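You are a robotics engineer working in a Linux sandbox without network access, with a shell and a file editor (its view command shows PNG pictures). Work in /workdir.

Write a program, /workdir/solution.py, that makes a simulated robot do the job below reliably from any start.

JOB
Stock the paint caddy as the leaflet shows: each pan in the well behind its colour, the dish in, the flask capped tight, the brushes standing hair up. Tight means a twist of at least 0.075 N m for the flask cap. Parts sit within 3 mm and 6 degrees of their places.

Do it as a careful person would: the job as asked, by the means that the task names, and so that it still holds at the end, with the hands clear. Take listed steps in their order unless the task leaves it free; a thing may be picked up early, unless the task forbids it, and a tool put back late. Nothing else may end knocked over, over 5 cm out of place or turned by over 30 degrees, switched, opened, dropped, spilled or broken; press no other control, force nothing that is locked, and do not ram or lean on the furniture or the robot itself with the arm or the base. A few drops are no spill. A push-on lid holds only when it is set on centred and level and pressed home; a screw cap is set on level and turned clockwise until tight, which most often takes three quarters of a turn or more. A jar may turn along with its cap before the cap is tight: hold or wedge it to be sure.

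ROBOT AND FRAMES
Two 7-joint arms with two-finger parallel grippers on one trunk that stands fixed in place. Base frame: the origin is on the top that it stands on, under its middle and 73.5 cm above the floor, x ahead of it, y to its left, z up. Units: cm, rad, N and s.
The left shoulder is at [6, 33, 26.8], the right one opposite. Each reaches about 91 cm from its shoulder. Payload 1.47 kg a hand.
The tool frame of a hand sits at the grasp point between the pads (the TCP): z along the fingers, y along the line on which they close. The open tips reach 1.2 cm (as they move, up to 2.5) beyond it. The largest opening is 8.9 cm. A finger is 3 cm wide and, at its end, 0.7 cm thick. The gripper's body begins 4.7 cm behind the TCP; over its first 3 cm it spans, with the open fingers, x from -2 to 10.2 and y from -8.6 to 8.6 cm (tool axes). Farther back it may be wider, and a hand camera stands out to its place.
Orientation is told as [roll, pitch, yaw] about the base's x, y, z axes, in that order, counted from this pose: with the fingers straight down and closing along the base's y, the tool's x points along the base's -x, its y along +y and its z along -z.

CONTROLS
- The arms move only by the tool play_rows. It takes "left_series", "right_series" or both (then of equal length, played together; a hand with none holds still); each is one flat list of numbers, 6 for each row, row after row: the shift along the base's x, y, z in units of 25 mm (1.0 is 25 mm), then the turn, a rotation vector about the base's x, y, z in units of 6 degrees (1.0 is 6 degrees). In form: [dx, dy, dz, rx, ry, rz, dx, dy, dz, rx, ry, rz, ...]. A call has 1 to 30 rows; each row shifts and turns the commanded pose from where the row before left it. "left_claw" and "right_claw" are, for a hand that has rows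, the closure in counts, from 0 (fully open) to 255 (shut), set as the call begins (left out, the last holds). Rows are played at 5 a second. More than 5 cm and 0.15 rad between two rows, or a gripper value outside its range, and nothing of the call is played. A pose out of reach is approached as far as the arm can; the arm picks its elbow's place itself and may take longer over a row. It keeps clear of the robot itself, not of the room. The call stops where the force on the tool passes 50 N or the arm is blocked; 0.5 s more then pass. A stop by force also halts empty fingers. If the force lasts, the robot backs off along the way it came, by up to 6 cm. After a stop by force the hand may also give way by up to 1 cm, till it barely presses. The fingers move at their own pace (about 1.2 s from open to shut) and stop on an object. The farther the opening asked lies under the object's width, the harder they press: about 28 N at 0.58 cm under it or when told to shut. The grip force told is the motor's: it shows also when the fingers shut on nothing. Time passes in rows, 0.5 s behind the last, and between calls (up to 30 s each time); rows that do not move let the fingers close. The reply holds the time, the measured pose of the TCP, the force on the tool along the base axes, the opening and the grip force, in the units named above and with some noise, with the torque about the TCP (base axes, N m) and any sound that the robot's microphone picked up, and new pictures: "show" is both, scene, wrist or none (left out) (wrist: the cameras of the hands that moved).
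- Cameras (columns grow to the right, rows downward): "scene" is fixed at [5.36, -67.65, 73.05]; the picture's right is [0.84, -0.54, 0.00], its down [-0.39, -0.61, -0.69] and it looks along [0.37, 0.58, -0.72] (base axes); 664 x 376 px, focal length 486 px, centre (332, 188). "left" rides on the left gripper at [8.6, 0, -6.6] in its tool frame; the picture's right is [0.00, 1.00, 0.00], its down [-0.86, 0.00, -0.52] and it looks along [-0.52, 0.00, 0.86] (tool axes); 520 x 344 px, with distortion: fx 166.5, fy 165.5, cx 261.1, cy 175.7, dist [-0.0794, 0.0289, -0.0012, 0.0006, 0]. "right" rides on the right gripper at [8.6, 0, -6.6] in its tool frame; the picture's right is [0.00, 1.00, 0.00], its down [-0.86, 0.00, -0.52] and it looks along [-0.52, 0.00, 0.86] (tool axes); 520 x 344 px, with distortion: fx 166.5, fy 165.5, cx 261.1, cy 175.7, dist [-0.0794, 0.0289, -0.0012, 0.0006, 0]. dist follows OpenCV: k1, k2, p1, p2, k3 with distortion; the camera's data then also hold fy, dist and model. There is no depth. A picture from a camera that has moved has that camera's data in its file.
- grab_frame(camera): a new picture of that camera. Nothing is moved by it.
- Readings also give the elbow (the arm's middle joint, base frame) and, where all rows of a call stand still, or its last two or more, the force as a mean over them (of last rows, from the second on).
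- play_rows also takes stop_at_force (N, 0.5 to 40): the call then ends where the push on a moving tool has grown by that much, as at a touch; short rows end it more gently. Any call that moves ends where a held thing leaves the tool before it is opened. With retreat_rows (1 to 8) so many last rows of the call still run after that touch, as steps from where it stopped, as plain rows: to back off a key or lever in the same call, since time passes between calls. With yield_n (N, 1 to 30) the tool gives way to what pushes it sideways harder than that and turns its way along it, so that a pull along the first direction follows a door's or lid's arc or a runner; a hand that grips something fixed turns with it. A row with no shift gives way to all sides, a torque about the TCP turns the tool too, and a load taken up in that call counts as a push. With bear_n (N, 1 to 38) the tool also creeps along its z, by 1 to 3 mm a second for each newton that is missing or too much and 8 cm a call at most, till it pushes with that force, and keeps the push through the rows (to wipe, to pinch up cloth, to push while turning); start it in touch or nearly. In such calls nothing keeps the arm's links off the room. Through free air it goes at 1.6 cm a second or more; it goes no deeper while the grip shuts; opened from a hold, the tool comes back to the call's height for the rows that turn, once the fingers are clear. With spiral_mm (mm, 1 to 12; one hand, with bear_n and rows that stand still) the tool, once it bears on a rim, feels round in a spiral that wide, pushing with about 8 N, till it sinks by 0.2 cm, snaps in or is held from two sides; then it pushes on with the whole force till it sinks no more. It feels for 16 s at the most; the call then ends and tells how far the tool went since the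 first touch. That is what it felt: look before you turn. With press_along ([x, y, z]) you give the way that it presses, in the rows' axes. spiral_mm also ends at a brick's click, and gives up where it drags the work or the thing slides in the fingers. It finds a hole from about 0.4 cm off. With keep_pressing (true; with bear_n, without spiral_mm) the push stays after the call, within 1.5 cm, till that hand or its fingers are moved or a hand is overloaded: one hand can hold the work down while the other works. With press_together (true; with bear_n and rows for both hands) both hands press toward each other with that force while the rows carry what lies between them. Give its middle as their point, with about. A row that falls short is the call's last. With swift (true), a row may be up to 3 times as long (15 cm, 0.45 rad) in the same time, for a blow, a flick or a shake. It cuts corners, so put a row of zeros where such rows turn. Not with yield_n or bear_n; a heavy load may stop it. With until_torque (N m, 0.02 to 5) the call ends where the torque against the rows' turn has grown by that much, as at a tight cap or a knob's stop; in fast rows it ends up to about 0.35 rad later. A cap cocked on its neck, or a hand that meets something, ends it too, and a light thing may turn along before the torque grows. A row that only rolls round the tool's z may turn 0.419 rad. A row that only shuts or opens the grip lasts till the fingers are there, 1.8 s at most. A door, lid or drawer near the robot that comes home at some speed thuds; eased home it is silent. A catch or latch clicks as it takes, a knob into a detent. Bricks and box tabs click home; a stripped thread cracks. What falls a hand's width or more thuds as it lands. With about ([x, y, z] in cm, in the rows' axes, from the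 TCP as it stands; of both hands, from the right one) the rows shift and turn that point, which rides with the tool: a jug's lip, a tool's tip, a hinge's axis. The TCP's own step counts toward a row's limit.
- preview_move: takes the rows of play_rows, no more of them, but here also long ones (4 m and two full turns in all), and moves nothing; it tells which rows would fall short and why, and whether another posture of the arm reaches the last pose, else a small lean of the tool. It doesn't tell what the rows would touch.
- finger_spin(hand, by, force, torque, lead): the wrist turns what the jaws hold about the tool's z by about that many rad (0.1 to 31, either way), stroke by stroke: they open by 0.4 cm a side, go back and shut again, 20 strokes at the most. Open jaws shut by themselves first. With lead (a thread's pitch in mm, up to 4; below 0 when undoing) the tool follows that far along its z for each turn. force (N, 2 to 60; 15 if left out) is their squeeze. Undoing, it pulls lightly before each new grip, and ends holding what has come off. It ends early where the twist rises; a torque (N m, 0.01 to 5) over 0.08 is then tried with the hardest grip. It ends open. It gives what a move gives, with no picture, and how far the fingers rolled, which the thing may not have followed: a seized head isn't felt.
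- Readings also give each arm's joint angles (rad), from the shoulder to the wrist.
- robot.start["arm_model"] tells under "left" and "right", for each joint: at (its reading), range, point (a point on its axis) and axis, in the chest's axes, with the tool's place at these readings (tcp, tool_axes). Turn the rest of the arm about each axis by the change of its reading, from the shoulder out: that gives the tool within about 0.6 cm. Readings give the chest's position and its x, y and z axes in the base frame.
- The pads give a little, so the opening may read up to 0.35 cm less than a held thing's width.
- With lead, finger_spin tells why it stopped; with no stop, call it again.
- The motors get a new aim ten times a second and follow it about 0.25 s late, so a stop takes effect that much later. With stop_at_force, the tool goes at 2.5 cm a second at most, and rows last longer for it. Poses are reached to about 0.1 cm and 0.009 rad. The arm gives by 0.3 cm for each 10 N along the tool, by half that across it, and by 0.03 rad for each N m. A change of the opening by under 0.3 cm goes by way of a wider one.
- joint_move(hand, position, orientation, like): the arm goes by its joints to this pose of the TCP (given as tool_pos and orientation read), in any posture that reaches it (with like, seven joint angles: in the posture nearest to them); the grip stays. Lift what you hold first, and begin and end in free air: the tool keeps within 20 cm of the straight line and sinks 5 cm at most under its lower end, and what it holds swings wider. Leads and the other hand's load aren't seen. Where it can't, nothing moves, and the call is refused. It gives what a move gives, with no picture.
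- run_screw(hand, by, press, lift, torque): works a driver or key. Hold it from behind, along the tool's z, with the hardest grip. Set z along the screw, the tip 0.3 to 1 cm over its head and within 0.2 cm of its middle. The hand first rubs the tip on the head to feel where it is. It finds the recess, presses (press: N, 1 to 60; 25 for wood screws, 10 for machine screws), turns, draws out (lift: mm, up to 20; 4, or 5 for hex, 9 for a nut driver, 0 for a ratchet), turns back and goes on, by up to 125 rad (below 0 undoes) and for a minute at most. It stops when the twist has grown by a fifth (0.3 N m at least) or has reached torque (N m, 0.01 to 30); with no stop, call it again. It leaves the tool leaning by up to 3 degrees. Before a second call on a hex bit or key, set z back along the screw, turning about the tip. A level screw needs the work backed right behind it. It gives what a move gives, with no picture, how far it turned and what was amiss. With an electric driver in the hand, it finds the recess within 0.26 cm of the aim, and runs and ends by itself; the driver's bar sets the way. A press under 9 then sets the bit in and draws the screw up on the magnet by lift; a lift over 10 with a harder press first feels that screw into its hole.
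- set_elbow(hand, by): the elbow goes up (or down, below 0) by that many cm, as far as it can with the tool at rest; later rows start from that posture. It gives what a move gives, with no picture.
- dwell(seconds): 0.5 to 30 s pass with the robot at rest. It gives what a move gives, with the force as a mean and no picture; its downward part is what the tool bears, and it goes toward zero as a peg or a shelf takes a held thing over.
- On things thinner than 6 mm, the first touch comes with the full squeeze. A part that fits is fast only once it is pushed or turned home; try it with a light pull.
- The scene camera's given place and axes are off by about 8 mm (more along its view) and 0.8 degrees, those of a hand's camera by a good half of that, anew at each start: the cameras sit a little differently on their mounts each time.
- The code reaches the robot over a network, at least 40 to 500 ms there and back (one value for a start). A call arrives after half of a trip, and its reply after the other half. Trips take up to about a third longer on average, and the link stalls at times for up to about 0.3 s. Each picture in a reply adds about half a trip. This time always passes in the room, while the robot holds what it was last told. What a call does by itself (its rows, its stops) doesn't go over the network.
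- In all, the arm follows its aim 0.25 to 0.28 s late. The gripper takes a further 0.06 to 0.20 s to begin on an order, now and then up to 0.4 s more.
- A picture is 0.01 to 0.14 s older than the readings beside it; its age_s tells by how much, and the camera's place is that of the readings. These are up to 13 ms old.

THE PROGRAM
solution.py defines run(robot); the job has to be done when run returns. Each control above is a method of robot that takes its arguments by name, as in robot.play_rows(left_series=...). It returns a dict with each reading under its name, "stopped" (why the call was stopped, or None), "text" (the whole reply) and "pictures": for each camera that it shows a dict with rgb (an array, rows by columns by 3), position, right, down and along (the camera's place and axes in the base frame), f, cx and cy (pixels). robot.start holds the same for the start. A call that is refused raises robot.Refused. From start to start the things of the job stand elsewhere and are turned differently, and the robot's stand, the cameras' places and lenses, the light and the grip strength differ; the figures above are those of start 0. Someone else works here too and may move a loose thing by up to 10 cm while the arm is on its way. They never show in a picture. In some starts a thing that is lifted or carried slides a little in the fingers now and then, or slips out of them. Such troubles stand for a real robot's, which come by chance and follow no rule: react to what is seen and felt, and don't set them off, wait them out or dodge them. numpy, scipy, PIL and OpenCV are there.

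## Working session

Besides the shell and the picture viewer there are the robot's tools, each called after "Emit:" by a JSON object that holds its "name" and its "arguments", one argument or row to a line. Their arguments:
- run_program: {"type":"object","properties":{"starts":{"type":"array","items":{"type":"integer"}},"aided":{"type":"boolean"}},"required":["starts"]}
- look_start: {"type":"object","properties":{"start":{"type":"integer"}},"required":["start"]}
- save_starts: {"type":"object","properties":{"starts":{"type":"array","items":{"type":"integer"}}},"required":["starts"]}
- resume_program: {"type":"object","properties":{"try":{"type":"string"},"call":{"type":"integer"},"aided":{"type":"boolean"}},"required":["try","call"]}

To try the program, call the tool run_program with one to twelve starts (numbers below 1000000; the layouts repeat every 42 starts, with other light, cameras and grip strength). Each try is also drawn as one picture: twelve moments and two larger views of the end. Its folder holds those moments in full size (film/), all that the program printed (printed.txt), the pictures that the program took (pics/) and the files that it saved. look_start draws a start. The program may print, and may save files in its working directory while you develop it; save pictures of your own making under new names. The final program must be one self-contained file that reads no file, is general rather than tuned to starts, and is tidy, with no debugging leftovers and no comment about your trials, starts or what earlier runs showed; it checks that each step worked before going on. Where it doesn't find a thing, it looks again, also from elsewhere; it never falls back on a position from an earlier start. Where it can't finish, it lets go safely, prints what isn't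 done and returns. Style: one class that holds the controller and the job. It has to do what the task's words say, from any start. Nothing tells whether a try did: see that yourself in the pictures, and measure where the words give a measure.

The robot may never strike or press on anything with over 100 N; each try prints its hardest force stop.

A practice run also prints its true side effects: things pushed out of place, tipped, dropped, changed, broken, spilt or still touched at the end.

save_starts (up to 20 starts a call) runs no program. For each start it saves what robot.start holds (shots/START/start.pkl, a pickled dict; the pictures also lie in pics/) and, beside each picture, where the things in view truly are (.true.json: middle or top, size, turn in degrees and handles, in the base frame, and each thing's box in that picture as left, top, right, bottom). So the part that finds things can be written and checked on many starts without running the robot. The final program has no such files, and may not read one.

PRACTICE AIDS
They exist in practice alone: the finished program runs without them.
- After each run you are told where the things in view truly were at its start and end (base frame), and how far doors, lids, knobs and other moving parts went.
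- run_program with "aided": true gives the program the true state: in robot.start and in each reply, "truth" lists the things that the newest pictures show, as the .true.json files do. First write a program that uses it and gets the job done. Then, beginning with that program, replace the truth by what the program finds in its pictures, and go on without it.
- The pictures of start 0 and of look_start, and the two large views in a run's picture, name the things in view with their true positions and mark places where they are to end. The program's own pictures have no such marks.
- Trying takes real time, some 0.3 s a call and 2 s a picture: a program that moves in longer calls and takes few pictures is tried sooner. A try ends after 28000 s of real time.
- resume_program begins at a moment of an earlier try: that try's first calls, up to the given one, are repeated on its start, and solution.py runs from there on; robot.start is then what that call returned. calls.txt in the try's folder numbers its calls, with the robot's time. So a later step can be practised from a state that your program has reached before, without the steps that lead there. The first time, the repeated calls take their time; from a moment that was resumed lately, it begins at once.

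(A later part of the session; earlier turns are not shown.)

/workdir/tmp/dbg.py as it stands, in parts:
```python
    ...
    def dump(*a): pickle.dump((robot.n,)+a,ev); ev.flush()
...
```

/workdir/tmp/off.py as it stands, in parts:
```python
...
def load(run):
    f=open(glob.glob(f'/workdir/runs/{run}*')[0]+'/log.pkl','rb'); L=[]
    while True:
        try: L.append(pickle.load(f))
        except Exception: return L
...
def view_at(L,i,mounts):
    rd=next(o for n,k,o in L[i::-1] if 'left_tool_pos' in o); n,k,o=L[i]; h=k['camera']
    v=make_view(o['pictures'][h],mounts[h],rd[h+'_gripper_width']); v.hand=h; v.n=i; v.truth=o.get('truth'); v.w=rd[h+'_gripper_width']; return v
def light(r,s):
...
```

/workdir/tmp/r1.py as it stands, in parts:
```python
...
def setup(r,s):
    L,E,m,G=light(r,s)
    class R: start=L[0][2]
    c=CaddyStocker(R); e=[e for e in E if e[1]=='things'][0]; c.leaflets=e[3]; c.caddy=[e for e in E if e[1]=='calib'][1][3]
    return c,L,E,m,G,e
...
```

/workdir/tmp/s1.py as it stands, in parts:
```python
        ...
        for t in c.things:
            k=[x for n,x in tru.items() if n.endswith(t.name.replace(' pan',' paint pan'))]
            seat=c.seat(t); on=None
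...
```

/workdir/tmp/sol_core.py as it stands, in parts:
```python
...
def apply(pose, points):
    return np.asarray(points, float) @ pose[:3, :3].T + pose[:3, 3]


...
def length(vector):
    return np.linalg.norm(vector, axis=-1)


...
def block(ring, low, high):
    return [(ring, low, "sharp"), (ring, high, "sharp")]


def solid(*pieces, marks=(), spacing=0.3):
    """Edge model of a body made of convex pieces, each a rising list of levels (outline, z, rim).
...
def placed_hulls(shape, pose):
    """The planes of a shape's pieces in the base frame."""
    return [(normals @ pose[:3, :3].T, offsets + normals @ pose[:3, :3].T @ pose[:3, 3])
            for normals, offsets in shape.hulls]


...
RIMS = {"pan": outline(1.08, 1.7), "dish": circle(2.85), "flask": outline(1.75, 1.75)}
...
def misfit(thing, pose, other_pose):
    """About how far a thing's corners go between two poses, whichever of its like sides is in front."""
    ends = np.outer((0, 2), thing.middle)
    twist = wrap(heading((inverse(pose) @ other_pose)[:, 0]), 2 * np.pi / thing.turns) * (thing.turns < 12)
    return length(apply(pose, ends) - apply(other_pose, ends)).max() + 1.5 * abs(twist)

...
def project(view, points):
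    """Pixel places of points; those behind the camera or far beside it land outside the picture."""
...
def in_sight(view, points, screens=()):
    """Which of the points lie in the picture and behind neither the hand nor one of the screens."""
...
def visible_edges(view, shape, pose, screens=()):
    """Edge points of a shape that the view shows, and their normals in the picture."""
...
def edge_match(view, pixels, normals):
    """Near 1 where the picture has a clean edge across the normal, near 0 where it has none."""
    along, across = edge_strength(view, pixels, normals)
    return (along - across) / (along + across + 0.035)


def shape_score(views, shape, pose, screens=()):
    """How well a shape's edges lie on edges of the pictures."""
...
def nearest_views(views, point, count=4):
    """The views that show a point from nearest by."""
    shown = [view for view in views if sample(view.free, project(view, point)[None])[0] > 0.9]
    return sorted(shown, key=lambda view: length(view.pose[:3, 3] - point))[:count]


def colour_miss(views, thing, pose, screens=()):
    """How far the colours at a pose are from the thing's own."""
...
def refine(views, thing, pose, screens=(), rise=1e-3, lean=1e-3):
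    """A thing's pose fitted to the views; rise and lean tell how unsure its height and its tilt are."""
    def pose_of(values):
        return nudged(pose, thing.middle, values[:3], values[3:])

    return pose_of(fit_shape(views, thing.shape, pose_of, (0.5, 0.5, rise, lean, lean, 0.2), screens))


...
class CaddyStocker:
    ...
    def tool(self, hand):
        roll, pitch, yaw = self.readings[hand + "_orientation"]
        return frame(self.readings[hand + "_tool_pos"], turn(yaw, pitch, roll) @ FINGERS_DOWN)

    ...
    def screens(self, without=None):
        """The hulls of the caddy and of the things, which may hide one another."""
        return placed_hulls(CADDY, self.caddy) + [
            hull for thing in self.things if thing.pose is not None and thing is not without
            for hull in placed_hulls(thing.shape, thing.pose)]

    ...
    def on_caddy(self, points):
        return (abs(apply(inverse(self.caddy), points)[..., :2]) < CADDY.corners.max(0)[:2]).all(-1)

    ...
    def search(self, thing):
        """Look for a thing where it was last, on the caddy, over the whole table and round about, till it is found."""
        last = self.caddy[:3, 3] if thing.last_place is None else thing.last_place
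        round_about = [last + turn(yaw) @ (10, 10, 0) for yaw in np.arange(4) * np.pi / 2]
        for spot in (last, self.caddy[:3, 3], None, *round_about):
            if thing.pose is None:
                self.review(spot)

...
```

```bash
cd /workdir/tmp; cat > s3.py <<'EOF'
"seat features incl. hidden rim, reviews and single views"
from r1 import *
def hid(views,t,seat,scr):
    rim=solid(block(RIMS[t.kind],t.sink-.03,t.sink)); own=placed_hulls(t.shape,seat); out=[np.zeros(4)]
    for v in views:
        p,n=visible_edges(v,rim,seat,scr); p=apply(seat,p); h=~in_sight(v,p,own)
        out.append(edge_match(v,project(v,p[h]),n[h]))
    return np.concatenate(out).mean()
def feats(c,near,t,**k):
    seat=c.seat(t); scr=c.screens(t); p=refine(near,t,seat,scr,rise=.15,lean=.05)
    return dict(name=t.name,kind=t.kind,nv=len(near),sc=shape_score(near,t.shape,p,scr),sc0=shape_score(near,t.shape,seat,scr),hid=hid(near,t,seat,scr),miss=colour_miss(near,t,seat,scr),off=misfit(t,p,seat),z=near[0].tool[2,3],**k)
rows=[]
for a in sys.argv[1:]:
    r,s=a.split('_'); c,L,E,m,G,e=setup(r,s); T={t.name:t for t in c.things}; cnt=0; n1=0
    for i,ev in enumerate(E):
        end=next((x for x in E[i+1:] if x[1]=='state'),None)
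        if end is None: break
        c.caddy=end[2]
        if ev[1]=='before' and ev[5] is not None and c.on_caddy(np.array(ev[5])):
            cnt+=1
            if cnt>4: continue
            idx=[g for g in G if ev[0]<g<=end[0]][:4]
        elif ev[1]=='placed' and n1<18: idx=[ev[0]]; n1+=1
        else: continue
        vs=[view_at(L,g,m) for g in idx]; tru={t['name']:t for v in vs for t in v.truth or []}; st={}
        for t in c.things:
            k=[x for n,x in tru.items() if n.endswith(t.name.replace(' pan',' paint pan'))]
            seat=c.seat(t); on=None
            if k: on=bool(length(np.array(k[0]['centre'])-apply(seat,t.middle))<.45 and k[0]['tilt']<6)
            st[t.name]=on; t.pose=seat if on or (on is None and end[4][t.name][1]) else None; t.last_place=apply(seat,t.middle)
        for t in c.things:
            if t.kind not in RIMS: continue
            near=nearest_views(vs,t.last_place)
            if len(near)<min(2,len(vs)): continue
            rows.append(feats(c,near,t,run=a,n=ev[0],on=st[t.name],own=ev[1]=='placed' and ev[2]==t.name))
pickle.dump(rows,open('s3_%s.pkl'%sys.argv[1],'wb'))
EOF
(python3 s3.py 018_47 018_50 018_54 > /dev/null &) ; python3 s3.py 018_57 018_63 018_74; sleep 15; cat > s4.py <<'EOF'
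import pickle,glob,numpy as np
rows=[r for f in glob.glob('s3_*.pkl') for r in pickle.load(open(f,'rb'))]
for kind in ('pan','dish','flask'):
  for tag,f in (('4v true',lambda r:r['nv']>1 and r['on']),('4v empty',lambda r:r['nv']>1 and r['on']==False),('own true',lambda r:r['own'] and r['on']),('own false',lambda r:r['own'] and not r['on']),('1v empty',lambda r:r['nv']==1 and r['on']==False and not r['own'] and r['miss']<5)):
    R=[r for r in rows if r['kind']==kind and f(r)]
    if not R: continue
    print(kind,tag,len(R))
    for k in ('sc','sc0','hid','miss','off'): print('     ',k,np.percentile([r[k] for r in R],[0,2,10,50,90,98,100]).round(2))
    print('      d',np.percentile([r['sc']-r['hid'] for r in R],[0,2,10,50,90,98,100]).round(2))
EOF
python3 s4.py
```

```text
pan 4v true 206
      sc [0.34 0.38 0.4  0.46 0.53 0.58 0.6 ]
      sc0 [0.33 0.34 0.37 0.44 0.51 0.57 0.58]
      hid [0.   0.08 0.17 0.4  0.55 0.66 0.71]
      miss [0.01 0.01 0.02 0.06 0.15 0.24 0.45]
      off [0.03 0.06 0.08 0.13 0.21 0.26 0.27]
      d [-0.27 -0.19 -0.09  0.05  0.32  0.49  0.54]
pan 4v empty 56
      sc [-0.05 -0.02  0.11  0.26  0.33  0.35  0.37]
      sc0 [-0.06 -0.06 -0.04  0.1   0.28  0.3   0.3 ]
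      hid [0.51 0.54 0.66 0.73 0.76 0.77 0.77]
      miss [0.14 0.14 0.18 0.56 1.04 1.26 1.28]
      off [0.08 0.08 0.12 0.23 0.28 0.3  0.31]
      d [-0.71 -0.68 -0.59 -0.48 -0.36 -0.2  -0.18]
pan own true 72
      sc [0.44 0.45 0.47 0.53 0.61 0.66 0.76]
      sc0 [0.41 0.42 0.46 0.52 0.59 0.66 0.67]
      hid [-0.12 -0.11 -0.1  -0.02  0.07  0.14  0.49]
      miss [0.01 0.03 0.1  0.23 0.31 0.34 0.36]
      off [0.03 0.04 0.06 0.11 0.18 0.25 0.3 ]
      d [0.06 0.36 0.44 0.56 0.66 0.71 0.76]
pan own false 1
      sc [0.37 0.37 0.37 0.37 0.37 0.37 0.37]
      sc0 [0.36 0.36 0.36 0.36 0.36 0.36 0.36]
      hid [0.13 0.13 0.13 0.13 0.13 0.13 0.13]
      miss [0.32 0.32 0.32 0.32 0.32 0.32 0.32]
      off [0.17 0.17 0.17 0.17 0.17 0.17 0.17]
      d [0.24 0.24 0.24 0.24 0.24 0.24 0.24]
pan 1v empty 322
      sc [-0.09 -0.06  0.02  0.24  0.53  0.67  0.76]
      sc0 [-0.09 -0.07 -0.03  0.15  0.39  0.59  0.73]
      hid [-0.17  0.    0.32  0.6   0.67  0.69  0.72]
      miss [0.04 0.09 0.17 0.66 1.2  1.37 1.52]
      off [0.02 0.05 0.08 0.16 0.27 0.32 0.36]
      d [-0.75 -0.71 -0.63 -0.37  0.02  0.67  0.76]
dish 4v true 16
      sc [0.5  0.5  0.51 0.58 0.61 0.62 0.62]
      sc0 [0.47 0.47 0.49 0.57 0.58 0.59 0.59]
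      hid [0.34 0.35 0.37 0.4  0.49 0.52 0.53]
      miss [0.02 0.02 0.03 0.04 0.07 0.08 0.08]
      off [0.08 0.08 0.09 0.13 0.18 0.24 0.26]
      d [0.06 0.06 0.07 0.17 0.23 0.24 0.25]
dish 4v empty 6
      sc [0.08 0.08 0.08 0.09 0.13 0.13 0.13]
      sc0 [0.08 0.08 0.08 0.08 0.12 0.12 0.12]
      hid [0.75 0.75 0.75 0.76 0.76 0.76 0.76]
      miss [0.46 0.46 0.47 0.53 0.54 0.54 0.54]
      off [0.04 0.04 0.05 0.08 0.13 0.15 0.16]
      d [-0.68 -0.68 -0.67 -0.66 -0.64 -0.63 -0.63]
dish own true 3
      sc [0.5  0.51 0.51 0.56 0.61 0.61 0.62]
      sc0 [0.42 0.43 0.44 0.51 0.58 0.59 0.6 ]
      hid [0.15 0.15 0.17 0.26 0.32 0.33 0.33]
      miss [0.09 0.09 0.1  0.15 0.21 0.22 0.22]
      off [0.04 0.04 0.05 0.09 0.11 0.12 0.12]
      d [0.17 0.18 0.21 0.35 0.4  0.41 0.41]
dish own false 2
      sc [0.46 0.46 0.46 0.5  0.53 0.54 0.54]
      sc0 [0.38 0.38 0.39 0.46 0.52 0.53 0.54]
      hid [0.16 0.16 0.16 0.19 0.22 0.22 0.23]
      miss [0.1  0.1  0.1  0.1  0.11 0.11 0.11]
      off [0.09 0.09 0.1  0.14 0.17 0.18 0.18]
      d [0.3  0.3  0.3  0.31 0.31 0.31 0.31]
dish 1v empty 46
      sc [-0.07 -0.04  0.04  0.09  0.26  0.35  0.47]
      sc0 [-0.09 -0.07  0.02  0.07  0.19  0.35  0.4 ]
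      hid [0.23 0.5  0.61 0.67 0.69 0.7  0.7 ]
      miss [0.06 0.4  0.49 0.6  0.66 0.75 0.76]
      off [0.02 0.04 0.06 0.14 0.27 0.36 0.42]
      d [-0.7  -0.68 -0.63 -0.56 -0.41 -0.27  0.25]
flask 4v true 15
      sc [0.34 0.35 0.36 0.43 0.47 0.5  0.51]
      sc0 [0.33 0.33 0.34 0.43 0.44 0.44 0.44]
      hid [-0.23 -0.22 -0.19 -0.01  0.11  0.13  0.13]
      miss [0.01 0.02 0.02 0.08 0.2  0.22 0.22]
      off [0.07 0.07 0.1  0.17 0.26 0.29 0.3 ]
      d [0.31 0.31 0.32 0.46 0.57 0.69 0.72]
flask 4v empty 7
      sc [-0.02 -0.02 -0.02  0.03  0.05  0.06  0.07]
      sc0 [-0.03 -0.03 -0.03  0.03  0.05  0.06  0.06]
      hid [0.73 0.73 0.73 0.76 0.78 0.78 0.79]
      miss [0.33 0.33 0.33 0.38 0.5  0.56 0.57]
      off [0.09 0.09 0.09 0.12 0.31 0.32 0.32]
      d [-0.8  -0.8  -0.8  -0.73 -0.69 -0.69 -0.69]
flask own true 6
      sc [0.39 0.39 0.41 0.45 0.47 0.47 0.47]
      sc0 [0.34 0.35 0.37 0.41 0.44 0.46 0.47]
      hid [0.01 0.02 0.03 0.08 0.1  0.11 0.11]
      miss [0.4  0.4  0.4  0.41 0.5  0.52 0.52]
      off [0.11 0.12 0.16 0.24 0.29 0.29 0.29]
      d [0.3  0.31 0.31 0.38 0.43 0.45 0.45]
flask 1v empty 47
      sc [-0.2  -0.16 -0.1  -0.    0.06  0.15  0.2 ]
      sc0 [-0.2  -0.18 -0.12 -0.03  0.05  0.08  0.16]
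      hid [0.44 0.49 0.52 0.62 0.72 0.74 0.75]
      miss [0.22 0.23 0.29 0.36 0.55 0.61 0.73]
      off [0.05 0.06 0.08 0.17 0.29 0.45 0.46]
      d [-0.82 -0.79 -0.75 -0.66 -0.49 -0.4  -0.37]
```

```bash
cd /workdir/tmp; cat > s5.py <<'EOF'
import pickle,glob,numpy as np
rows=[r for f in glob.glob('s3_*.pkl') for r in pickle.load(open(f,'rb'))]
for r in rows:
    if (r['own'] and not r['on']) or (r['on']==False and r['miss']<.5 and r['sc0']>.22): print(r['run'],r['n'],r['name'],r['nv'],r['own'],r['on'],*['%s %.2f'%(k,r[k]) for k in('sc','sc0','hid','miss','off','z')])
EOF
python3 s5.py; grep -h "placed dish" /workdir/runs/018*/printed.txt | cut -c1-200
```

```text
018_57 234 beige pan 1 False False sc 0.55 sc0 0.35 hid 0.00 miss 0.17 off 0.16 z 8.62
018_57 253 brown pan 1 False False sc 0.41 sc0 0.36 hid 0.49 miss 0.36 off 0.13 z 8.79
018_63 91 beige pan 1 False False sc 0.27 sc0 0.26 hid 0.46 miss 0.10 off 0.08 z 8.82
018_63 242 beige pan 1 False False sc 0.61 sc0 0.51 hid 0.00 miss 0.16 off 0.11 z 8.90
018_63 373 dish 1 True False sc 0.54 sc0 0.54 hid 0.23 miss 0.10 off 0.09 z 8.54
018_63 391 dish 1 False False sc 0.47 sc0 0.40 hid 0.23 miss 0.06 off 0.19 z 9.02
018_74 89 black pan 1 False False sc 0.31 sc0 0.24 hid 0.48 miss 0.36 off 0.19 z 8.61
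018_74 491 orange pan 1 True False sc 0.37 sc0 0.36 hid 0.13 miss 0.32 off 0.17 z 10.14
018_74 509 orange pan 1 False False sc 0.44 sc0 0.40 hid 0.09 miss 0.24 off 0.16 z 8.27
018_74 585 orange pan 1 False False sc 0.56 sc0 0.43 hid -0.06 miss 0.09 off 0.09 z 8.76
018_74 602 orange pan 1 False False sc 0.52 sc0 0.45 hid 0.08 miss 0.12 off 0.08 z 9.15
018_74 602 beige pan 1 False False sc 0.34 sc0 0.27 hid 0.48 miss 0.48 off 0.31 z 9.15
018_74 621 orange pan 1 False False sc 0.30 sc0 0.27 hid 0.07 miss 0.31 off 0.10 z 8.87
018_74 638 orange pan 1 False False sc 0.37 sc0 0.36 hid -0.16 miss 0.23 off 0.09 z 9.00
018_74 656 orange pan 1 False False sc 0.35 sc0 0.34 hid -0.17 miss 0.14 off 0.04 z 8.88
018_74 753 orange pan 1 False False sc 0.40 sc0 0.22 hid 0.21 miss 0.11 off 0.15 z 8.82
018_74 771 orange pan 1 False False sc 0.46 sc0 0.37 hid 0.04 miss 0.08 off 0.22 z 9.07
018_47 169 beige pan 1 False False sc 0.43 sc0 0.29 hid 0.57 miss 0.16 off 0.30 z 8.96
018_47 266 brown pan 1 False False sc 0.47 sc0 0.29 hid 0.63 miss 0.23 off 0.21 z 8.45
018_47 286 brown pan 1 False False sc 0.49 sc0 0.45 hid 0.60 miss 0.25 off 0.21 z 8.68
018_47 311 beige pan 1 False False sc 0.45 sc0 0.43 hid 0.00 miss 0.45 off 0.12 z 8.51
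018_47 369 dish 1 False False sc 0.34 sc0 0.35 hid 0.66 miss 0.47 off 0.05 z 8.62
018_47 388 dish 1 True False sc 0.46 sc0 0.38 hid 0.16 miss 0.11 off 0.18 z 8.61
018_50 87 black pan 1 False False sc 0.30 sc0 0.28 hid 0.57 miss 0.46 off 0.35 z 9.11
018_50 204 brown pan 1 False False sc 0.44 sc0 0.26 hid 0.58 miss 0.08 off 0.24 z 8.97
018_50 204 beige pan 1 False False sc 0.60 sc0 0.60 hid 0.00 miss 0.15 off 0.24 z 8.97
018_50 230 brown pan 1 False False sc 0.60 sc0 0.49 hid 0.57 miss 0.17 off 0.11 z 8.59
018_50 248 beige pan 1 False False sc 0.43 sc0 0.25 hid 0.56 miss 0.44 off 0.30 z 8.66
018_54 265 grey pan 1 False False sc 0.52 sc0 0.43 hid 0.53 miss 0.40 off 0.26 z 8.37
018_54 283 grey pan 1 False False sc 0.46 sc0 0.49 hid 0.48 miss 0.47 off 0.14 z 8.92
[388 887s]   placed dish True 1 off 0.18 sc 0.46 miss 0.11 seat [ 20.53 -42.92   3.04] [([20.7, -43.0, 3.4], -53.0, 6)]
[347 656s]   placed dish True 1 off 0.12 sc 0.50 miss 0.15 seat [ 21.43 -34.42   3.04] [([21.4, -34.4, 3.1], -96.0, 0)]
[358 620s]   placed dish True 1 off 0.04 sc 0.62 miss 0.09 seat [ 19.76 -13.15   3.04] [([19.8, -13.1, 3.1], -39.0, 0)]
[373 582s]   placed dish True 1 off 0.09 sc 0.54 miss 0.09 seat [ 25.26 -12.96   3.04] [([25.3, -12.8, 3.4], 2.0, 6)]
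[674 1308s]   placed dish True 1 off 0.09 sc 0.56 miss 0.22 seat [ 18.11 -21.9    3.04] [([18.1, -21.8, 3.1], -52.0, 0)]
```

```bash
cd /workdir; for s in 47 63; do grep -n -B12 -A3 "placed dish True 1" runs/018_start$s/printed.txt | cut -c1-220 | head -24; ls runs/018_start$s; done; cd tmp; python3 - <<'EOF'
from off import *
for s in (47,63,50,54):
    L,E,m,G=light('018',s); out=[]
    for g in G:
        for t in L[g][2].get('truth') or []:
            if 'dish' in t['name']:
                x=(t['centre'],t['tilt'])
                if not out or out[-1][1]!=x: out.append((g,x))
    print(s,out[:30])
EOF
```

```text
76-[350 806s]   placed green pan True 1 off 0.08 sc 0.62 miss 0.13 seat [ 18.63 -25.59   2.92] [([18.7, -25.5, 2.9], -86.0, 0)]
77-[350 806s] PLAN teal pan ('right', array([27.62, -1.22,  3.59, -0.5 ,  3.41]), 3.2, 4.6, '') dt 2.5
78-[355 820s]   again teal pan ok 1 [ 15.48 -58.9    0.71] d [-0.03 -0.09] sc 0.55 miss 0.11 [([15.5, -58.8, 0.7], -55.0, 0)]
79-[358 826s]   hold A [ 0.05 -0.  ] -0.1 deg sc 0.47 ('true-est', array([ 0.02, -0.06, -0.02]), 0)
80-[363 839s]   hold B [-0.   -0.03] 0.0 deg sc 0.45 ('true-est', array([0.04, 0.04, 0.03]), 0)
81-[366 845s]   lower True err [ 0.03  0.05 -0.05] pitch -0.50 PRESS 
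82-[369 849s]   placed teal pan True 1 off 0.19 sc 0.59 miss 0.12 seat [ 18.4  -22.73   2.92] [([18.4, -22.7, 2.9], 94.0, 0)]
83-[369 849s] PLAN dish ('right', array([36.77, -0.31,  3.11, -0.3 ,  2.89]), 5.55, 7.0, '') dt 2.0
84-[374 861s]   again dish ok 1 [ 40.95 -44.2    0.84] d [-0.09  0.04] sc 0.57 miss 0.03 [([41.1, -44.2, 0.9], -61.0, 0)]
85-[377 866s]   hold A [0.13 0.  ] -0.1 deg sc 0.53 ('true-est', array([-0.25, -0.05,  0.07]), 0)
86-[382 877s]   hold B [-0.    0.02] -0.4 deg sc 0.43 ('true-est', array([-0.24, -0.  ,  0.06]), 0)
87-[385 883s]   lower True err [-0.01  0.02  0.24] pitch -0.29 PRESS 
88:[388 887s]   placed dish True 1 off 0.18 sc 0.46 miss 0.11 seat [ 20.53 -42.92   3.04] [([20.7, -43.0, 3.4], -53.0, 6)]
89-[388 887s] PLAN flask ('right', array([37.16, -0.08,  4.58,  0.  ,  0.4 ]), 3.4, 4.8, '') dt 0.2
90-[393 899s]   again flask ok 1 [ 43.06 -35.8    3.09] d [-0.01  0.01] sc 0.49 miss 0.39 [([43.0, -35.8, 3.1], -160.0, 0)]
91-[396 904s]   hold A [0.19 0.  ] -0.2 deg sc 0.51 ('true-est', array([-0.15, -0.03, -0.03]), 0)
calls.txt
ev.pkl
film
film.png
log.pkl
pics
printed.txt
solution.py
95-[336 529s]   placed green pan True 1 off 0.09 sc 0.51 miss 0.27 seat [24.99  4.61  2.92] [([24.9, 4.6, 2.9], 89.0, 0)]
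96-[336 529s] PLAN teal pan ('right', array([18.78,  0.73,  3.5 , -0.3 ,  3.6 ]), 3.2, 4.6, '') dt 0.8
97-[342 540s]   again teal pan ok 1 [ 19.86 -20.48   0.71] d [-0.08  0.02] sc 0.49 miss 0.22 [([19.8, -20.5, 0.7], -112.0, 0)]
98-[345 544s]   hold A [ 0.07 -0.  ] 0.1 deg sc 0.36 ('true-est', array([-0.04, -0.03,  0.01]), 0)
99-[349 550s]   hold B [ 0.   -0.05] 0.0 deg sc 0.47 ('true-est', array([-0.02, -0.07,  0.07]), 0)
100-[352 554s]   lower True err [ 0.02 -0.07  0.01] pitch -0.30 PRESS 
101-[355 556s]   placed teal pan True 1 off 0.14 sc 0.54 miss 0.26 seat [25.04  7.37  2.92] [([25.0, 7.4, 2.9], -91.0, 0)]
102-[355 556s] PLAN dish ('right', array([42.61,  0.59,  2.76,  0.  ,  2.04]), 5.55, 7.0, '') dt 0.8
103-[360 565s]   again dish ok 1 [41.3  -9.33  0.84] d [-0.1  -0.04] sc 0.56 miss 0.05 [([41.3, -9.3, 0.9], -87.0, 0)]
104-[363 569s]   hold A [0.06 0.  ] -0.0 deg sc 0.44 ('true-est', array([-0.01,  0.06,  0.07]), 0)
105-[367 575s]   hold B [-0.    0.01] -0.2 deg sc 0.53 ('true-est', array([-0.08, -0.09,  0.05]), 0)
106-[370 580s]   lower True err [-0.03  0.03  0.3 ] pitch 0.00 PRESS 
107:[373 582s]   placed dish True 1 off 0.09 sc 0.54 miss 0.09 seat [ 25.26 -12.96   3.04] [([25.3, -12.8, 3.4], 2.0, 6)]
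108-[373 582s] PLAN flask ('right', array([46.47,  0.74,  4.58,  0.  ,  5.99]), 3.4, 4.8, '') dt 0.3
109-[378 591s]   again flask ok 1 [40.42 -1.85  3.09] d [-0.04 -0.03] sc 0.40 miss 0.25 [([40.4, -1.9, 3.1], -154.0, 0)]
110-[381 595s]   hold A [ 0.04 -0.  ] -0.2 deg sc 0.42 ('true-est', array([-0.05,  0.06,  0.03]), 0)
calls.txt
ev.pkl
film
film.png
log.pkl
pics
printed.txt
solution.py
47 [(5, ([41.1, -44.2, 0.9], 0)), (382, ([20.7, -43.0, 5.2], 0)), (388, ([20.7, -43.0, 3.4], 6)), (406, ([20.7, -43.0, 3.1], 0)), (413, ([20.8, -42.9, 3.1], 0)), (434, ([20.8, -42.8, 3.1], 0))]
63 [(5, ([41.3, -9.3, 0.9], 0)), (367, ([25.3, -12.8, 5.1], 0)), (373, ([25.3, -12.8, 3.4], 6)), (409, ([25.2, -12.9, 3.1], 0)), (449, ([25.3, -12.9, 3.1], 0)), (799, ([25.2, -12.9, 3.1], 0)), (1207, ([24.3, -12.8, 3.1], 0)), (1273, ([24.4, -12.8, 3.1], 0)), (1717, ([23.9, -13.4, 3.1], 0)), (1993, ([24.0, -13.3, 3.1], 0)), (2176, ([23.9, -13.4, 3.1], 0)), (2341, ([23.9, -13.5, 3.1], 0)), (2559, ([23.8, -13.5, 3.1], 0)), (2583, ([22.8, -13.3, 3.1], 0)), (2616, ([22.7, -13.3, 3.1], 0)), (2631, ([22.7, -13.1, 3.1], 0)), (2697, ([22.5, -13.1, 3.1], 0)), (2788, ([22.5, -12.9, 3.1], 0)), (2836, ([22.8, -13.1, 3.1], 0)), (2864, ([22.8, -13.3, 3.1], 0)), (2896, ([22.8, -13.6, 3.1], 0))]
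50 [(5, ([45.0, -23.1, 0.9], 0)), (314, ([22.1, -23.0, 5.2], 0)), (317, ([32.2, -16.9, 11.9], 17)), (320, ([27.4, -13.9, 10.9], 17)), (323, ([24.4, -10.6, 10.4], 40)), (326, ([30.3, -12.8, 10.4], 43)), (331, ([22.1, -23.0, 5.2], 0)), (338, ([22.2, -23.1, 3.1], 0)), (655, ([22.3, -23.0, 3.1], 0)), (898, ([21.1, -22.6, 3.1], 0)), (988, ([22.0, -22.7, 3.1], 0)), (1156, ([21.9, -22.7, 3.1], 0)), (1208, ([21.9, -22.8, 3.1], 0)), (1493, ([21.0, -22.4, 3.1], 0)), (1767, ([21.1, -22.3, 3.1], 0)), (3311, ([20.7, -22.2, 3.1], 0))]
54 [(5, ([40.3, -32.9, 0.9], 0)), (329, ([40.4, -32.6, 0.9], 0)), (334, ([21.4, -34.3, 5.1], 0)), (340, ([21.7, -34.4, 5.1], 0)), (347, ([21.4, -34.4, 3.1], 0)), (385, ([21.4, -34.3, 3.1], 0))]
```

```bash
cd /workdir; cat > tmp/s6.py <<'EOF'
import re,glob,sys
rows=[]
for f in sorted(glob.glob('/workdir/runs/%s*/printed.txt'%sys.argv[1])):
    L=open(f).read().split('\n'); hb=None
    for i,l in enumerate(L):
        if 'hold B' in l: hb=l
        m=re.search(r'lower (\w+) err \[(.*?)\] pitch (\S+) (\w*)',l)
        if m:
            e=[float(x) for x in m[2].split()]; nxt=next((x for x in L[i+1:i+4] if 'placed' in x or 'lower' in x or 'SET' in x),'')
            p=re.search(r'placed (.*?) (True|UNSEATED) 1 off (\S+) sc (\S+).*seat \[(.*?)\] (.*)',nxt)
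            name=next(x for x in L[i::-1] if 'PLAN' in x).split('PLAN ')[1].split(' (')[0]
            te=re.search(r"true-est', array\(\[(.*?)\]",hb or '')
            n=int(l[1:].split()[0])
            if n<520: rows.append((name.split()[-1],m[1],e[2],m[3],m[4],f.split('/')[-2],n,name,te and te[1].replace(' ',''),p and (p[3],p[4],p[6])))
for r in sorted(rows,key=lambda r:(r[0],r[2])):
    if r[0]!='pan' or r[2]>.06 or r[2]<-.2: print(*r)
print(sum(r[0]=='pan' and -.2<=r[2]<=.06 for r in rows))
EOF
python3 tmp/s6.py 018 | cut -c1-200
```

```text
brush True -0.17 1.07 PRESS 018_start63 445 blue brush None ('0.85', '0.63', '[]')
brush True -0.15 1.07  018_start47 487 red brush 0.1,-0.,0.09 None
brush True -0.14 1.07  018_start47 451 black brush None ('1.06', '0.63', '[]')
brush True -0.13 1.07  018_start63 426 black brush None ('1.00', '0.61', '[]')
brush True -0.06 -0.50  018_start57 476 black brush None None
brush True -0.01 1.07  018_start47 469 blue brush None ('1.04', '0.60', '[]')
brush True 0.04 1.06  018_start54 402 black brush None ('0.33', '0.53', '[]')
brush True 0.07 1.06  018_start54 422 blue brush None ('0.25', '0.54', '[]')
brush True 0.08 1.06  018_start50 440 red brush -0.09,-0.,-0.05 ('0.23', '0.58', '[([34.5, -5.2, 8.6], -145.0, 0)]')
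brush True 0.08 1.06  018_start57 495 black brush None ('1.07', '0.63', '[]')
brush True 0.11 1.07  018_start57 513 blue brush None ('0.43', '0.61', '[]')
brush True 0.12 1.07  018_start63 463 red brush -0.03,0.11,-0.12 None
brush True 0.17 1.07  018_start50 422 blue brush None ('0.55', '0.60', '[]')
brush True 0.21 1.08  018_start54 440 red brush -0.14,0.02,-0.27 ('0.41', '0.43', '[([26.8, -13.6, 8.6], 175.0, 1)]')
brush True 0.3 1.07 PRESS 018_start50 404 black brush None ('0.37', '0.61', '[]')
brush FAILED 1.71 1.07 PRESS 018_start57 462 black brush None None
brush FAILED 1.73 1.07 PRESS 018_start57 456 black brush None None
brush FAILED 1.77 1.07 PRESS 018_start57 450 black brush None None
brush FAILED 1.88 1.07 PRESS 018_start57 444 black brush None None
brush FAILED 2.0 1.07 PRESS 018_start57 438 black brush None None
brush FAILED 2.07 1.07 PRESS 018_start57 420 black brush None None
brush FAILED 2.07 1.07 PRESS 018_start57 426 black brush None None
brush FAILED 2.07 1.07 PRESS 018_start57 432 black brush None None
cap True -0.01 0.00  018_start63 403 cap None ('0.11', '0.61', '[]')
cap True 0.01 0.00  018_start47 428 cap None ('0.13', '0.62', '[]')
cap True 0.02 0.00  018_start50 380 cap None ('0.10', '0.55', '[]')
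cap True 0.02 0.00  018_start54 379 cap None ('0.05', '0.62', '[]')
cap True 0.02 0.00  018_start57 396 cap None ('0.12', '0.56', '[]')
dish True 0.06 -0.30 SPIRAL 018_start54 344 dish -0.11,0.07,0.1 ('0.12', '0.50', '[([21.4, -34.4, 3.1], -96.0, 0)]')
dish True 0.07 -0.30 SPIRAL 018_start50 335 dish -0.18,0.01,0. None
dish True 0.24 -0.29 PRESS 018_start47 385 dish -0.24,-0.,0.06 ('0.18', '0.46', '[([20.7, -43.0, 3.4], -53.0, 6)]')
dish True 0.3 0.00 PRESS 018_start63 370 dish -0.08,-0.09,0.05 ('0.09', '0.54', '[([25.3, -12.8, 3.4], 2.0, 6)]')
dish True 0.35 0.00 PRESS 018_start57 355 dish -0.08,-0.04,0.07 ('0.04', '0.62', '[([19.8, -13.1, 3.1], -39.0, 0)]')
dish FAILED 0.48 -0.30 PRESS 018_start54 337 dish -0.05,0.04,0.14 None
flask True -0.04 0.00 SPIRAL 018_start47 410 flask -0.24,0.01,0.04 ('0.26', '0.43', '[([28.3, -42.2, 4.3], 6.0, 0)]')
flask True 0.07 -0.00 PRESS 018_start54 363 flask 0.01,-0.03,-0.07 ('0.29', '0.39', '[([28.9, -33.0, 4.3], -169.0, 0)]')
flask True 0.07 0.01 PRESS 018_start63 388 flask 0.01,0.01,-0.02 ('0.23', '0.45', '[([32.9, -13.1, 4.3], -1.0, 0)]')
flask True 0.1 0.01 PRESS 018_start57 381 flask -0.09,-0.03,0.04 ('0.21', '0.45', '[([27.4, -13.7, 4.3], -5.0, 0)]')
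flask True 0.13 0.01  018_start50 365 flask -0.,0.03,-0.13 ('0.11', '0.47', '[([29.6, -24.3, 4.3], 81.0, 0)]')
flask FAILED 1.4 0.00 PRESS 018_start47 403 flask -0.22,-0.02,-0.01 None
flask FAILED 1.5 0.01 PRESS 018_start57 373 flask -0.22,-0.,0.08 None
pan True 0.07 -0.00  018_start50 177 yellow pan 0.06,-0.02,-0.05 ('0.18', '0.54', '[([30.0, -3.8, 2.9], 82.0, 0)]')
pan True 0.07 -0.50 PRESS 018_start54 172 orange pan 0.19,-0.03,0.01 ('0.07', '0.52', '[([23.2, -16.3, 2.9], 101.0, 0)]')
pan True 0.07 -0.00  018_start74 140 red pan -0.03,-0.03,-0. ('0.08', '0.53', '[([27.1, -8.0, 2.9], 77.0, 0)]')
pan True 0.08 0.00  018_start63 205 orange pan -0.01,0.01,-0.1 ('0.10', '0.46', '[([30.6, 4.5, 2.9], -90.0, 0)]')
pan True 0.1 0.00 PRESS 018_start57 337 teal pan -0.16,-0.07,0.2 ('0.06', '0.52', '[([20.9, 7.2, 2.9], 85.0, 0)]')
pan True 0.11 -0.50 PRESS 018_start57 250 grey pan -0.01,-0.06,0.02 ('0.11', '0.54', '[([20.0, -4.1, 2.9], 85.0, 0)]')
pan True 0.15 0.61 PRESS 018_start47 328 beige pan 0.01,0.,-0.13 ('0.13', '0.58', '[([18.8, -28.3, 2.9], -86.0, 0)]')
pan True 0.18 0.75 PRESS 018_start47 308 brown pan 0.01,0.06,-0.05 ('0.10', '0.61', '[([19.1, -31.1, 2.9], -85.0, 0)]')
pan True 0.26 -0.30 PRESS 018_start54 109 purple pan 0.17,0.,-0. ('0.16', '0.56', '[([24.7, -24.4, 2.9], 101.0, 0)]')
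pan True 0.29 -0.50  018_start74 488 orange pan -0.28,0.01,0.33 ('0.17', '0.37', '[([26.4, -5.6, 3.2], 79.0, 21)]')
pan True 0.36 -0.00 PRESS 018_start63 223 yellow pan -0.06,-0.08,0.06 ('0.16', '0.51', '[([30.6, 7.4, 2.9], 89.0, 0)]')
pan FAILED 0.42 -0.50 PRESS 018_start74 483 orange pan -0.29,0.04,0.18 None
pan FAILED 0.44 -0.00 PRESS 018_start57 106 purple pan -0.2,-0.03,0.17 None
pan FAILED 0.45 -0.01 PRESS 018_start50 196 black pan -0.04,0.03,0.02 None
pan FAILED 0.46 -0.50 PRESS 018_start74 159 orange pan 0.09,-0.01,-0.07 None
pan FAILED 0.48 0.62 PRESS 018_start50 220 grey pan 0.09,0.,0.11 None
pan FAILED 0.48 -0.50 PRESS 018_start54 166 orange pan 0.13,-0.04,0.03 None
pan FAILED 0.48 -0.00 PRESS 018_start63 274 grey pan 0.,-0.04,-0.01 None
pan FAILED 0.49 -0.00 PRESS 018_start57 208 yellow pan -0.15,-0.07,0.15 None
pan FAILED 0.52 -0.50 PRESS 018_start57 132 pink pan -0.26,-0.03,0.05 None
pan FAILED 0.53 0.00 PRESS 018_start54 190 yellow pan -0.,-0.03,-0.02 None
pan FAILED 0.56 0.75 PRESS 018_start47 302 brown pan 0.07,0.01,-0.07 None
pan FAILED 0.56 -0.50 PRESS 018_start54 256 brown pan 0.07,-0.07,0.05 None
60
```

```bash
cd /workdir; for r in 015_start12 016_start54 018_start54; do echo == $r; grep -A9 "PLAN grey" runs/$r/printed.txt | head -30 | sed 's/array(//g' | cut -c1-220; done; echo; grep -A7 "PLAN orange" runs/018_start50/printed.txt | head -30 | sed 's/array(//g' | cut -c1-220
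```

```text
== 015_start12
[197 329s] PLAN grey pan {} None dt 0.0
[197 329s] PLAN grey pan {'anyhow': True} None dt 0.2
Not done: the grey pan is not in its place.
[198 329s] PLAN brown pan {} ('right', [44.48, -0.46,  3.21,  0.  ,  2.04]), 4.6) dt 0.1
[202 336s]   again brown pan ok [ 45.89 -52.71   0.71] d [-0.02 -0.09] sc 0.57 miss 0.18 [([46.0, -52.6, 0.7], -90.0, 0)]
[204 339s]   pick True w 3.19 
[206 339s]   put FAILED w 3.19 None
[212 342s] PLAN brown pan {} ('right', [44.53, -0.46,  3.53, -0.3 ,  2.03]), 4.6) dt 0.1
[216 346s]   again brown pan ok [ 45.82 -52.71   0.71] d [-0.03 -0.  ] sc 0.56 miss 0.09 [([45.9, -52.6, 0.7], -90.0, 0)]
[218 350s]   pick True w 3.18 
[223 356s]   hold d [0.01 0.  ] -0.0 deg sc 0.36 [ 18.85 -22.62   4.92] [([18.9, -22.7, 5.0], 99.0, 0)]
== 016_start54
== 018_start54
[217 390s] PLAN grey pan ('right', [10.39, -1.16,  3.08, -0.5 ,  3.2 ]), 2.0, 5.6, ('STAGE', [ 38.5, -44.5]))) dt 5.6
[223 411s]   again grey pan ok 1 [  9.42 -41.07   0.71] d [-0.01 -0.04] sc 0.40 miss 0.12 [([9.4, -41.1, 0.7], -100.0, 0)]
[227 420s]   pick FAILED w 5.58 [ 10.85 -44.05   6.18] None
[240 440s] REVIEW [  9.42 -41.07   0.71] changed [('grey pan', ([  8.72, -40.99,   0.71]), (79.3, 'tilt', 0.0)), np.False_, [([8.6, -41.0, 0.7], -102.0, 0)])] missing [] dt 0.6
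[240 440s] PLAN grey pan None dt 4.6
[240 440s] PLAN brown pan ('right', [44.65, -0.46,  3.59, -0.5 ,  2.03]), 3.2, 4.6, '') dt 1.4
[245 456s]   again brown pan ok 1 [ 46.01 -52.62   0.72] d [-0.01  0.04] sc 0.52 miss 0.10 [([46.0, -52.6, 0.7], -90.0, 0)]
[248 461s]   hold A [-0.08 -0.  ] 0.1 deg sc 0.50 ('true-est', [ 0.04,  0.06, -0.03]), 0)
[253 472s]   hold B [ 0.   -0.02] -0.1 deg sc 0.34 ('true-est', [ 0.07, -0.07,  0.05]), 0)
[256 477s]   lower FAILED err [0.12 0.11 0.56] pitch -0.50 PRESS 
[259 479s]   hold B [0.   0.01] -0.0 deg sc 0.35 ('true-est', [ 0.12, -0.07, -0.01]), 1)
[262 484s]   lower True err [-0.03  0.03 -0.03] pitch -0.50 PRESS 
[265 487s]   placed brown pan True 1 off 0.24 sc 0.52 miss 0.20 seat [ 18.79 -22.75   2.92] [([18.7, -22.8, 2.9], 102.0, 0)]
[265 487s] PLAN beige pan ('right', [25.32, -0.58,  3.5 , -0.3 ,  2.07]), 3.2, 4.6, '') dt 1.3
--
[321 589s] PLAN grey pan None dt 6.8
[321 589s] PLAN dish ('right', [34.37,  0.  ,  3.11, -0.3 ,  2.61]), 5.55, 7.0, '') dt 3.4
[326 608s]   again dish ok 1 [ 40.31 -32.83   0.84] d [-0.07  0.09] sc 0.58 miss 0.06 [([40.3, -32.9, 0.9], -110.0, 0)]
[329 613s]   hold A [0.13 0.  ] 0.1 deg sc 0.48 ('true-est', [-0.06,  0.04,  0.07]), 0)
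[334 623s]   hold B [-0.    0.01] -0.0 deg sc 0.29 ('true-est', [-0.05,  0.04,  0.14]), 0)
[334 623s]   caddy True ([ 23.31, -24.79,   0.  ]), -79.6)
[337 628s]   lower FAILED err [-0.02 -0.04  0.48] pitch -0.30 PRESS 
[340 630s]   hold B [-0.    0.01] 0.0 deg sc 0.29 ('true-est', [-0.11,  0.07,  0.1 ]), 0)
[344 652s]   lower True err [-0.19  0.12  0.06] pitch -0.30 SPIRAL 
[347 656s]   caddy True ([ 23.22, -24.84,   0.  ]), -79.6)
--
[459 960s] PLAN grey pan None dt 7.4
[459 960s] PLAN grey pan None dt 7.1
[471 1011s]   placed orange pan UNSEATED 4 off 0.18 sc 0.34 miss 0.27 seat [ 23.27 -16.25   2.92] [([23.2, -16.3, 2.9], 100.0, 0)]
[471 1011s] REVIEW [ 23.2 -24.8   0. ] changed [('orange pan', None, False, [([23.2, -16.3, 2.9], 100.0, 0)])] missing ['orange pan'] dt 42.9

[140 231s] PLAN orange pan ('right', [10.18, -0.83,  3.08, -0.5 ,  3.19]), 2.0, 5.6, ('STAGE', [ 38.5, -28. ]))) dt 5.2
[146 250s]   again orange pan ok 1 [ 11.68 -39.37   0.71] d [0.   0.01] sc 0.44 miss 0.18 [([11.7, -39.4, 0.7], -84.0, 0)]
   STOP 148 play_rows stopped in row 2 (right hand): the force on the tool passed its limit at 50 N (the readings are from after the stop); the commanded pose is now the measured one
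[150 257s]   pick FAILED w 5.61 [ 14.48 -42.05   6.87] None
[163 274s]   caddy True ([ 26.79, -14.49,   0.  ]), -98.6)
[163 274s] REVIEW [ 11.68 -39.37   0.71] changed [('orange pan', ([ 11.04, -39.31,   0.71]), (96.8, 'tilt', 0.0)), np.False_, [([10.4, -39.4, 0.7], -80.0, 0)])] missing [] dt 0.8
[163 274s] PLAN orange pan None dt 5.3
[163 274s] PLAN yellow pan ('right', [29.47, -0.18,  3.17,  0.  ,  2.01]), 3.2, 4.6, '') dt 0.5
[168 289s]   again yellow pan ok 1 [ 34.93 -38.29   0.71] d [-0.05  0.09] sc 0.58 miss 0.19 [([35.0, -38.4, 0.7], -76.0, 0)]
[171 293s]   hold A [-0.15 -0.  ] -0.1 deg sc 0.50 ('true-est', [ 0.05, -0.03, -0.04]), 0)
[175 299s]   hold B [ 0.   -0.07] 0.1 deg sc 0.43 ('true-est', [ 0.06, -0.02, -0.05]), 0)
[175 299s]   caddy True ([ 26.82, -14.58,   0.  ]), -98.4)
[177 303s]   lower True err [-0.03  0.02  0.07] pitch -0.00  he force on the tool changed by as muc
[180 305s]   placed yellow pan True 1 off 0.18 sc 0.54 miss 0.25 seat [30.03 -3.72  2.92] [([30.0, -3.8, 2.9], 82.0, 0)]
--
[301 485s] PLAN orange pan None dt 6.0
[301 485s] PLAN dish ('right', [40.29,  0.25,  3.11, -0.3 ,  3.94]), 5.55, 7.0, '') dt 2.4
[306 501s]   again dish ok 1 [ 45.01 -23.2    0.84] d [-0.07 -0.07] sc 0.62 miss 0.23 [([45.0, -23.1, 0.9], 35.0, 0)]
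[309 505s]   hold A [0.09 0.  ] 0.0 deg sc 0.46 ('true-est', [-0.16, -0.01,  0.06]), 0)
[314 514s]   hold B [-0.  0.] -0.1 deg sc 0.36 ('true-est', [-0.19,  0.01,  0.11]), 0)
[314 514s]   caddy UNTRACKED ([ 26.79, -14.57,   0.  ]), -98.5)
[326 530s] CADDY right {} 4 ([ 26.79, -14.58,   0.  ]), -98.5, 'tilt', 0.0) [-0.037, -0.281, -0.249, -0.008, -0.0, 0.002]
[331 541s]   hold B [-0.    0.01] -0.1 deg sc 0.35 ('true-est', [-0.18,  0.01,  0.  ]), 0)
--
[808 1769s] PLAN orange pan None dt 5.1
[808 1769s] PLAN grey pan ('right', [25.93,  0.84,  5.97,  0.  ,  0.54]), 3.2, 4.6, '') dt 0.8
[815 1798s]   again grey pan ok 1 [ 23.12 -14.39   3.51] d [-0.27 -0.62] sc 0.50 miss 0.23 [([23.3, -13.9, 2.9], -100.0, 0)]
[819 1806s]   pick FAILED w 4.6 [ 23.07 -14.4    9.54] None
[834 1828s]   placed purple pan UNSEATED 4 off 0.11 sc 0.41 miss 0.07 seat [ 28.8  -14.81   2.92] [([28.8, -14.8, 2.9], 80.0, 0)]
[834 1828s]   placed brown pan UNSEATED 4 off 0.12 sc 0.43 miss 0.10 seat [ 23.82 -11.08   3.2 ] [([23.8, -11.1, 2.9], 80.0, 0)]
```

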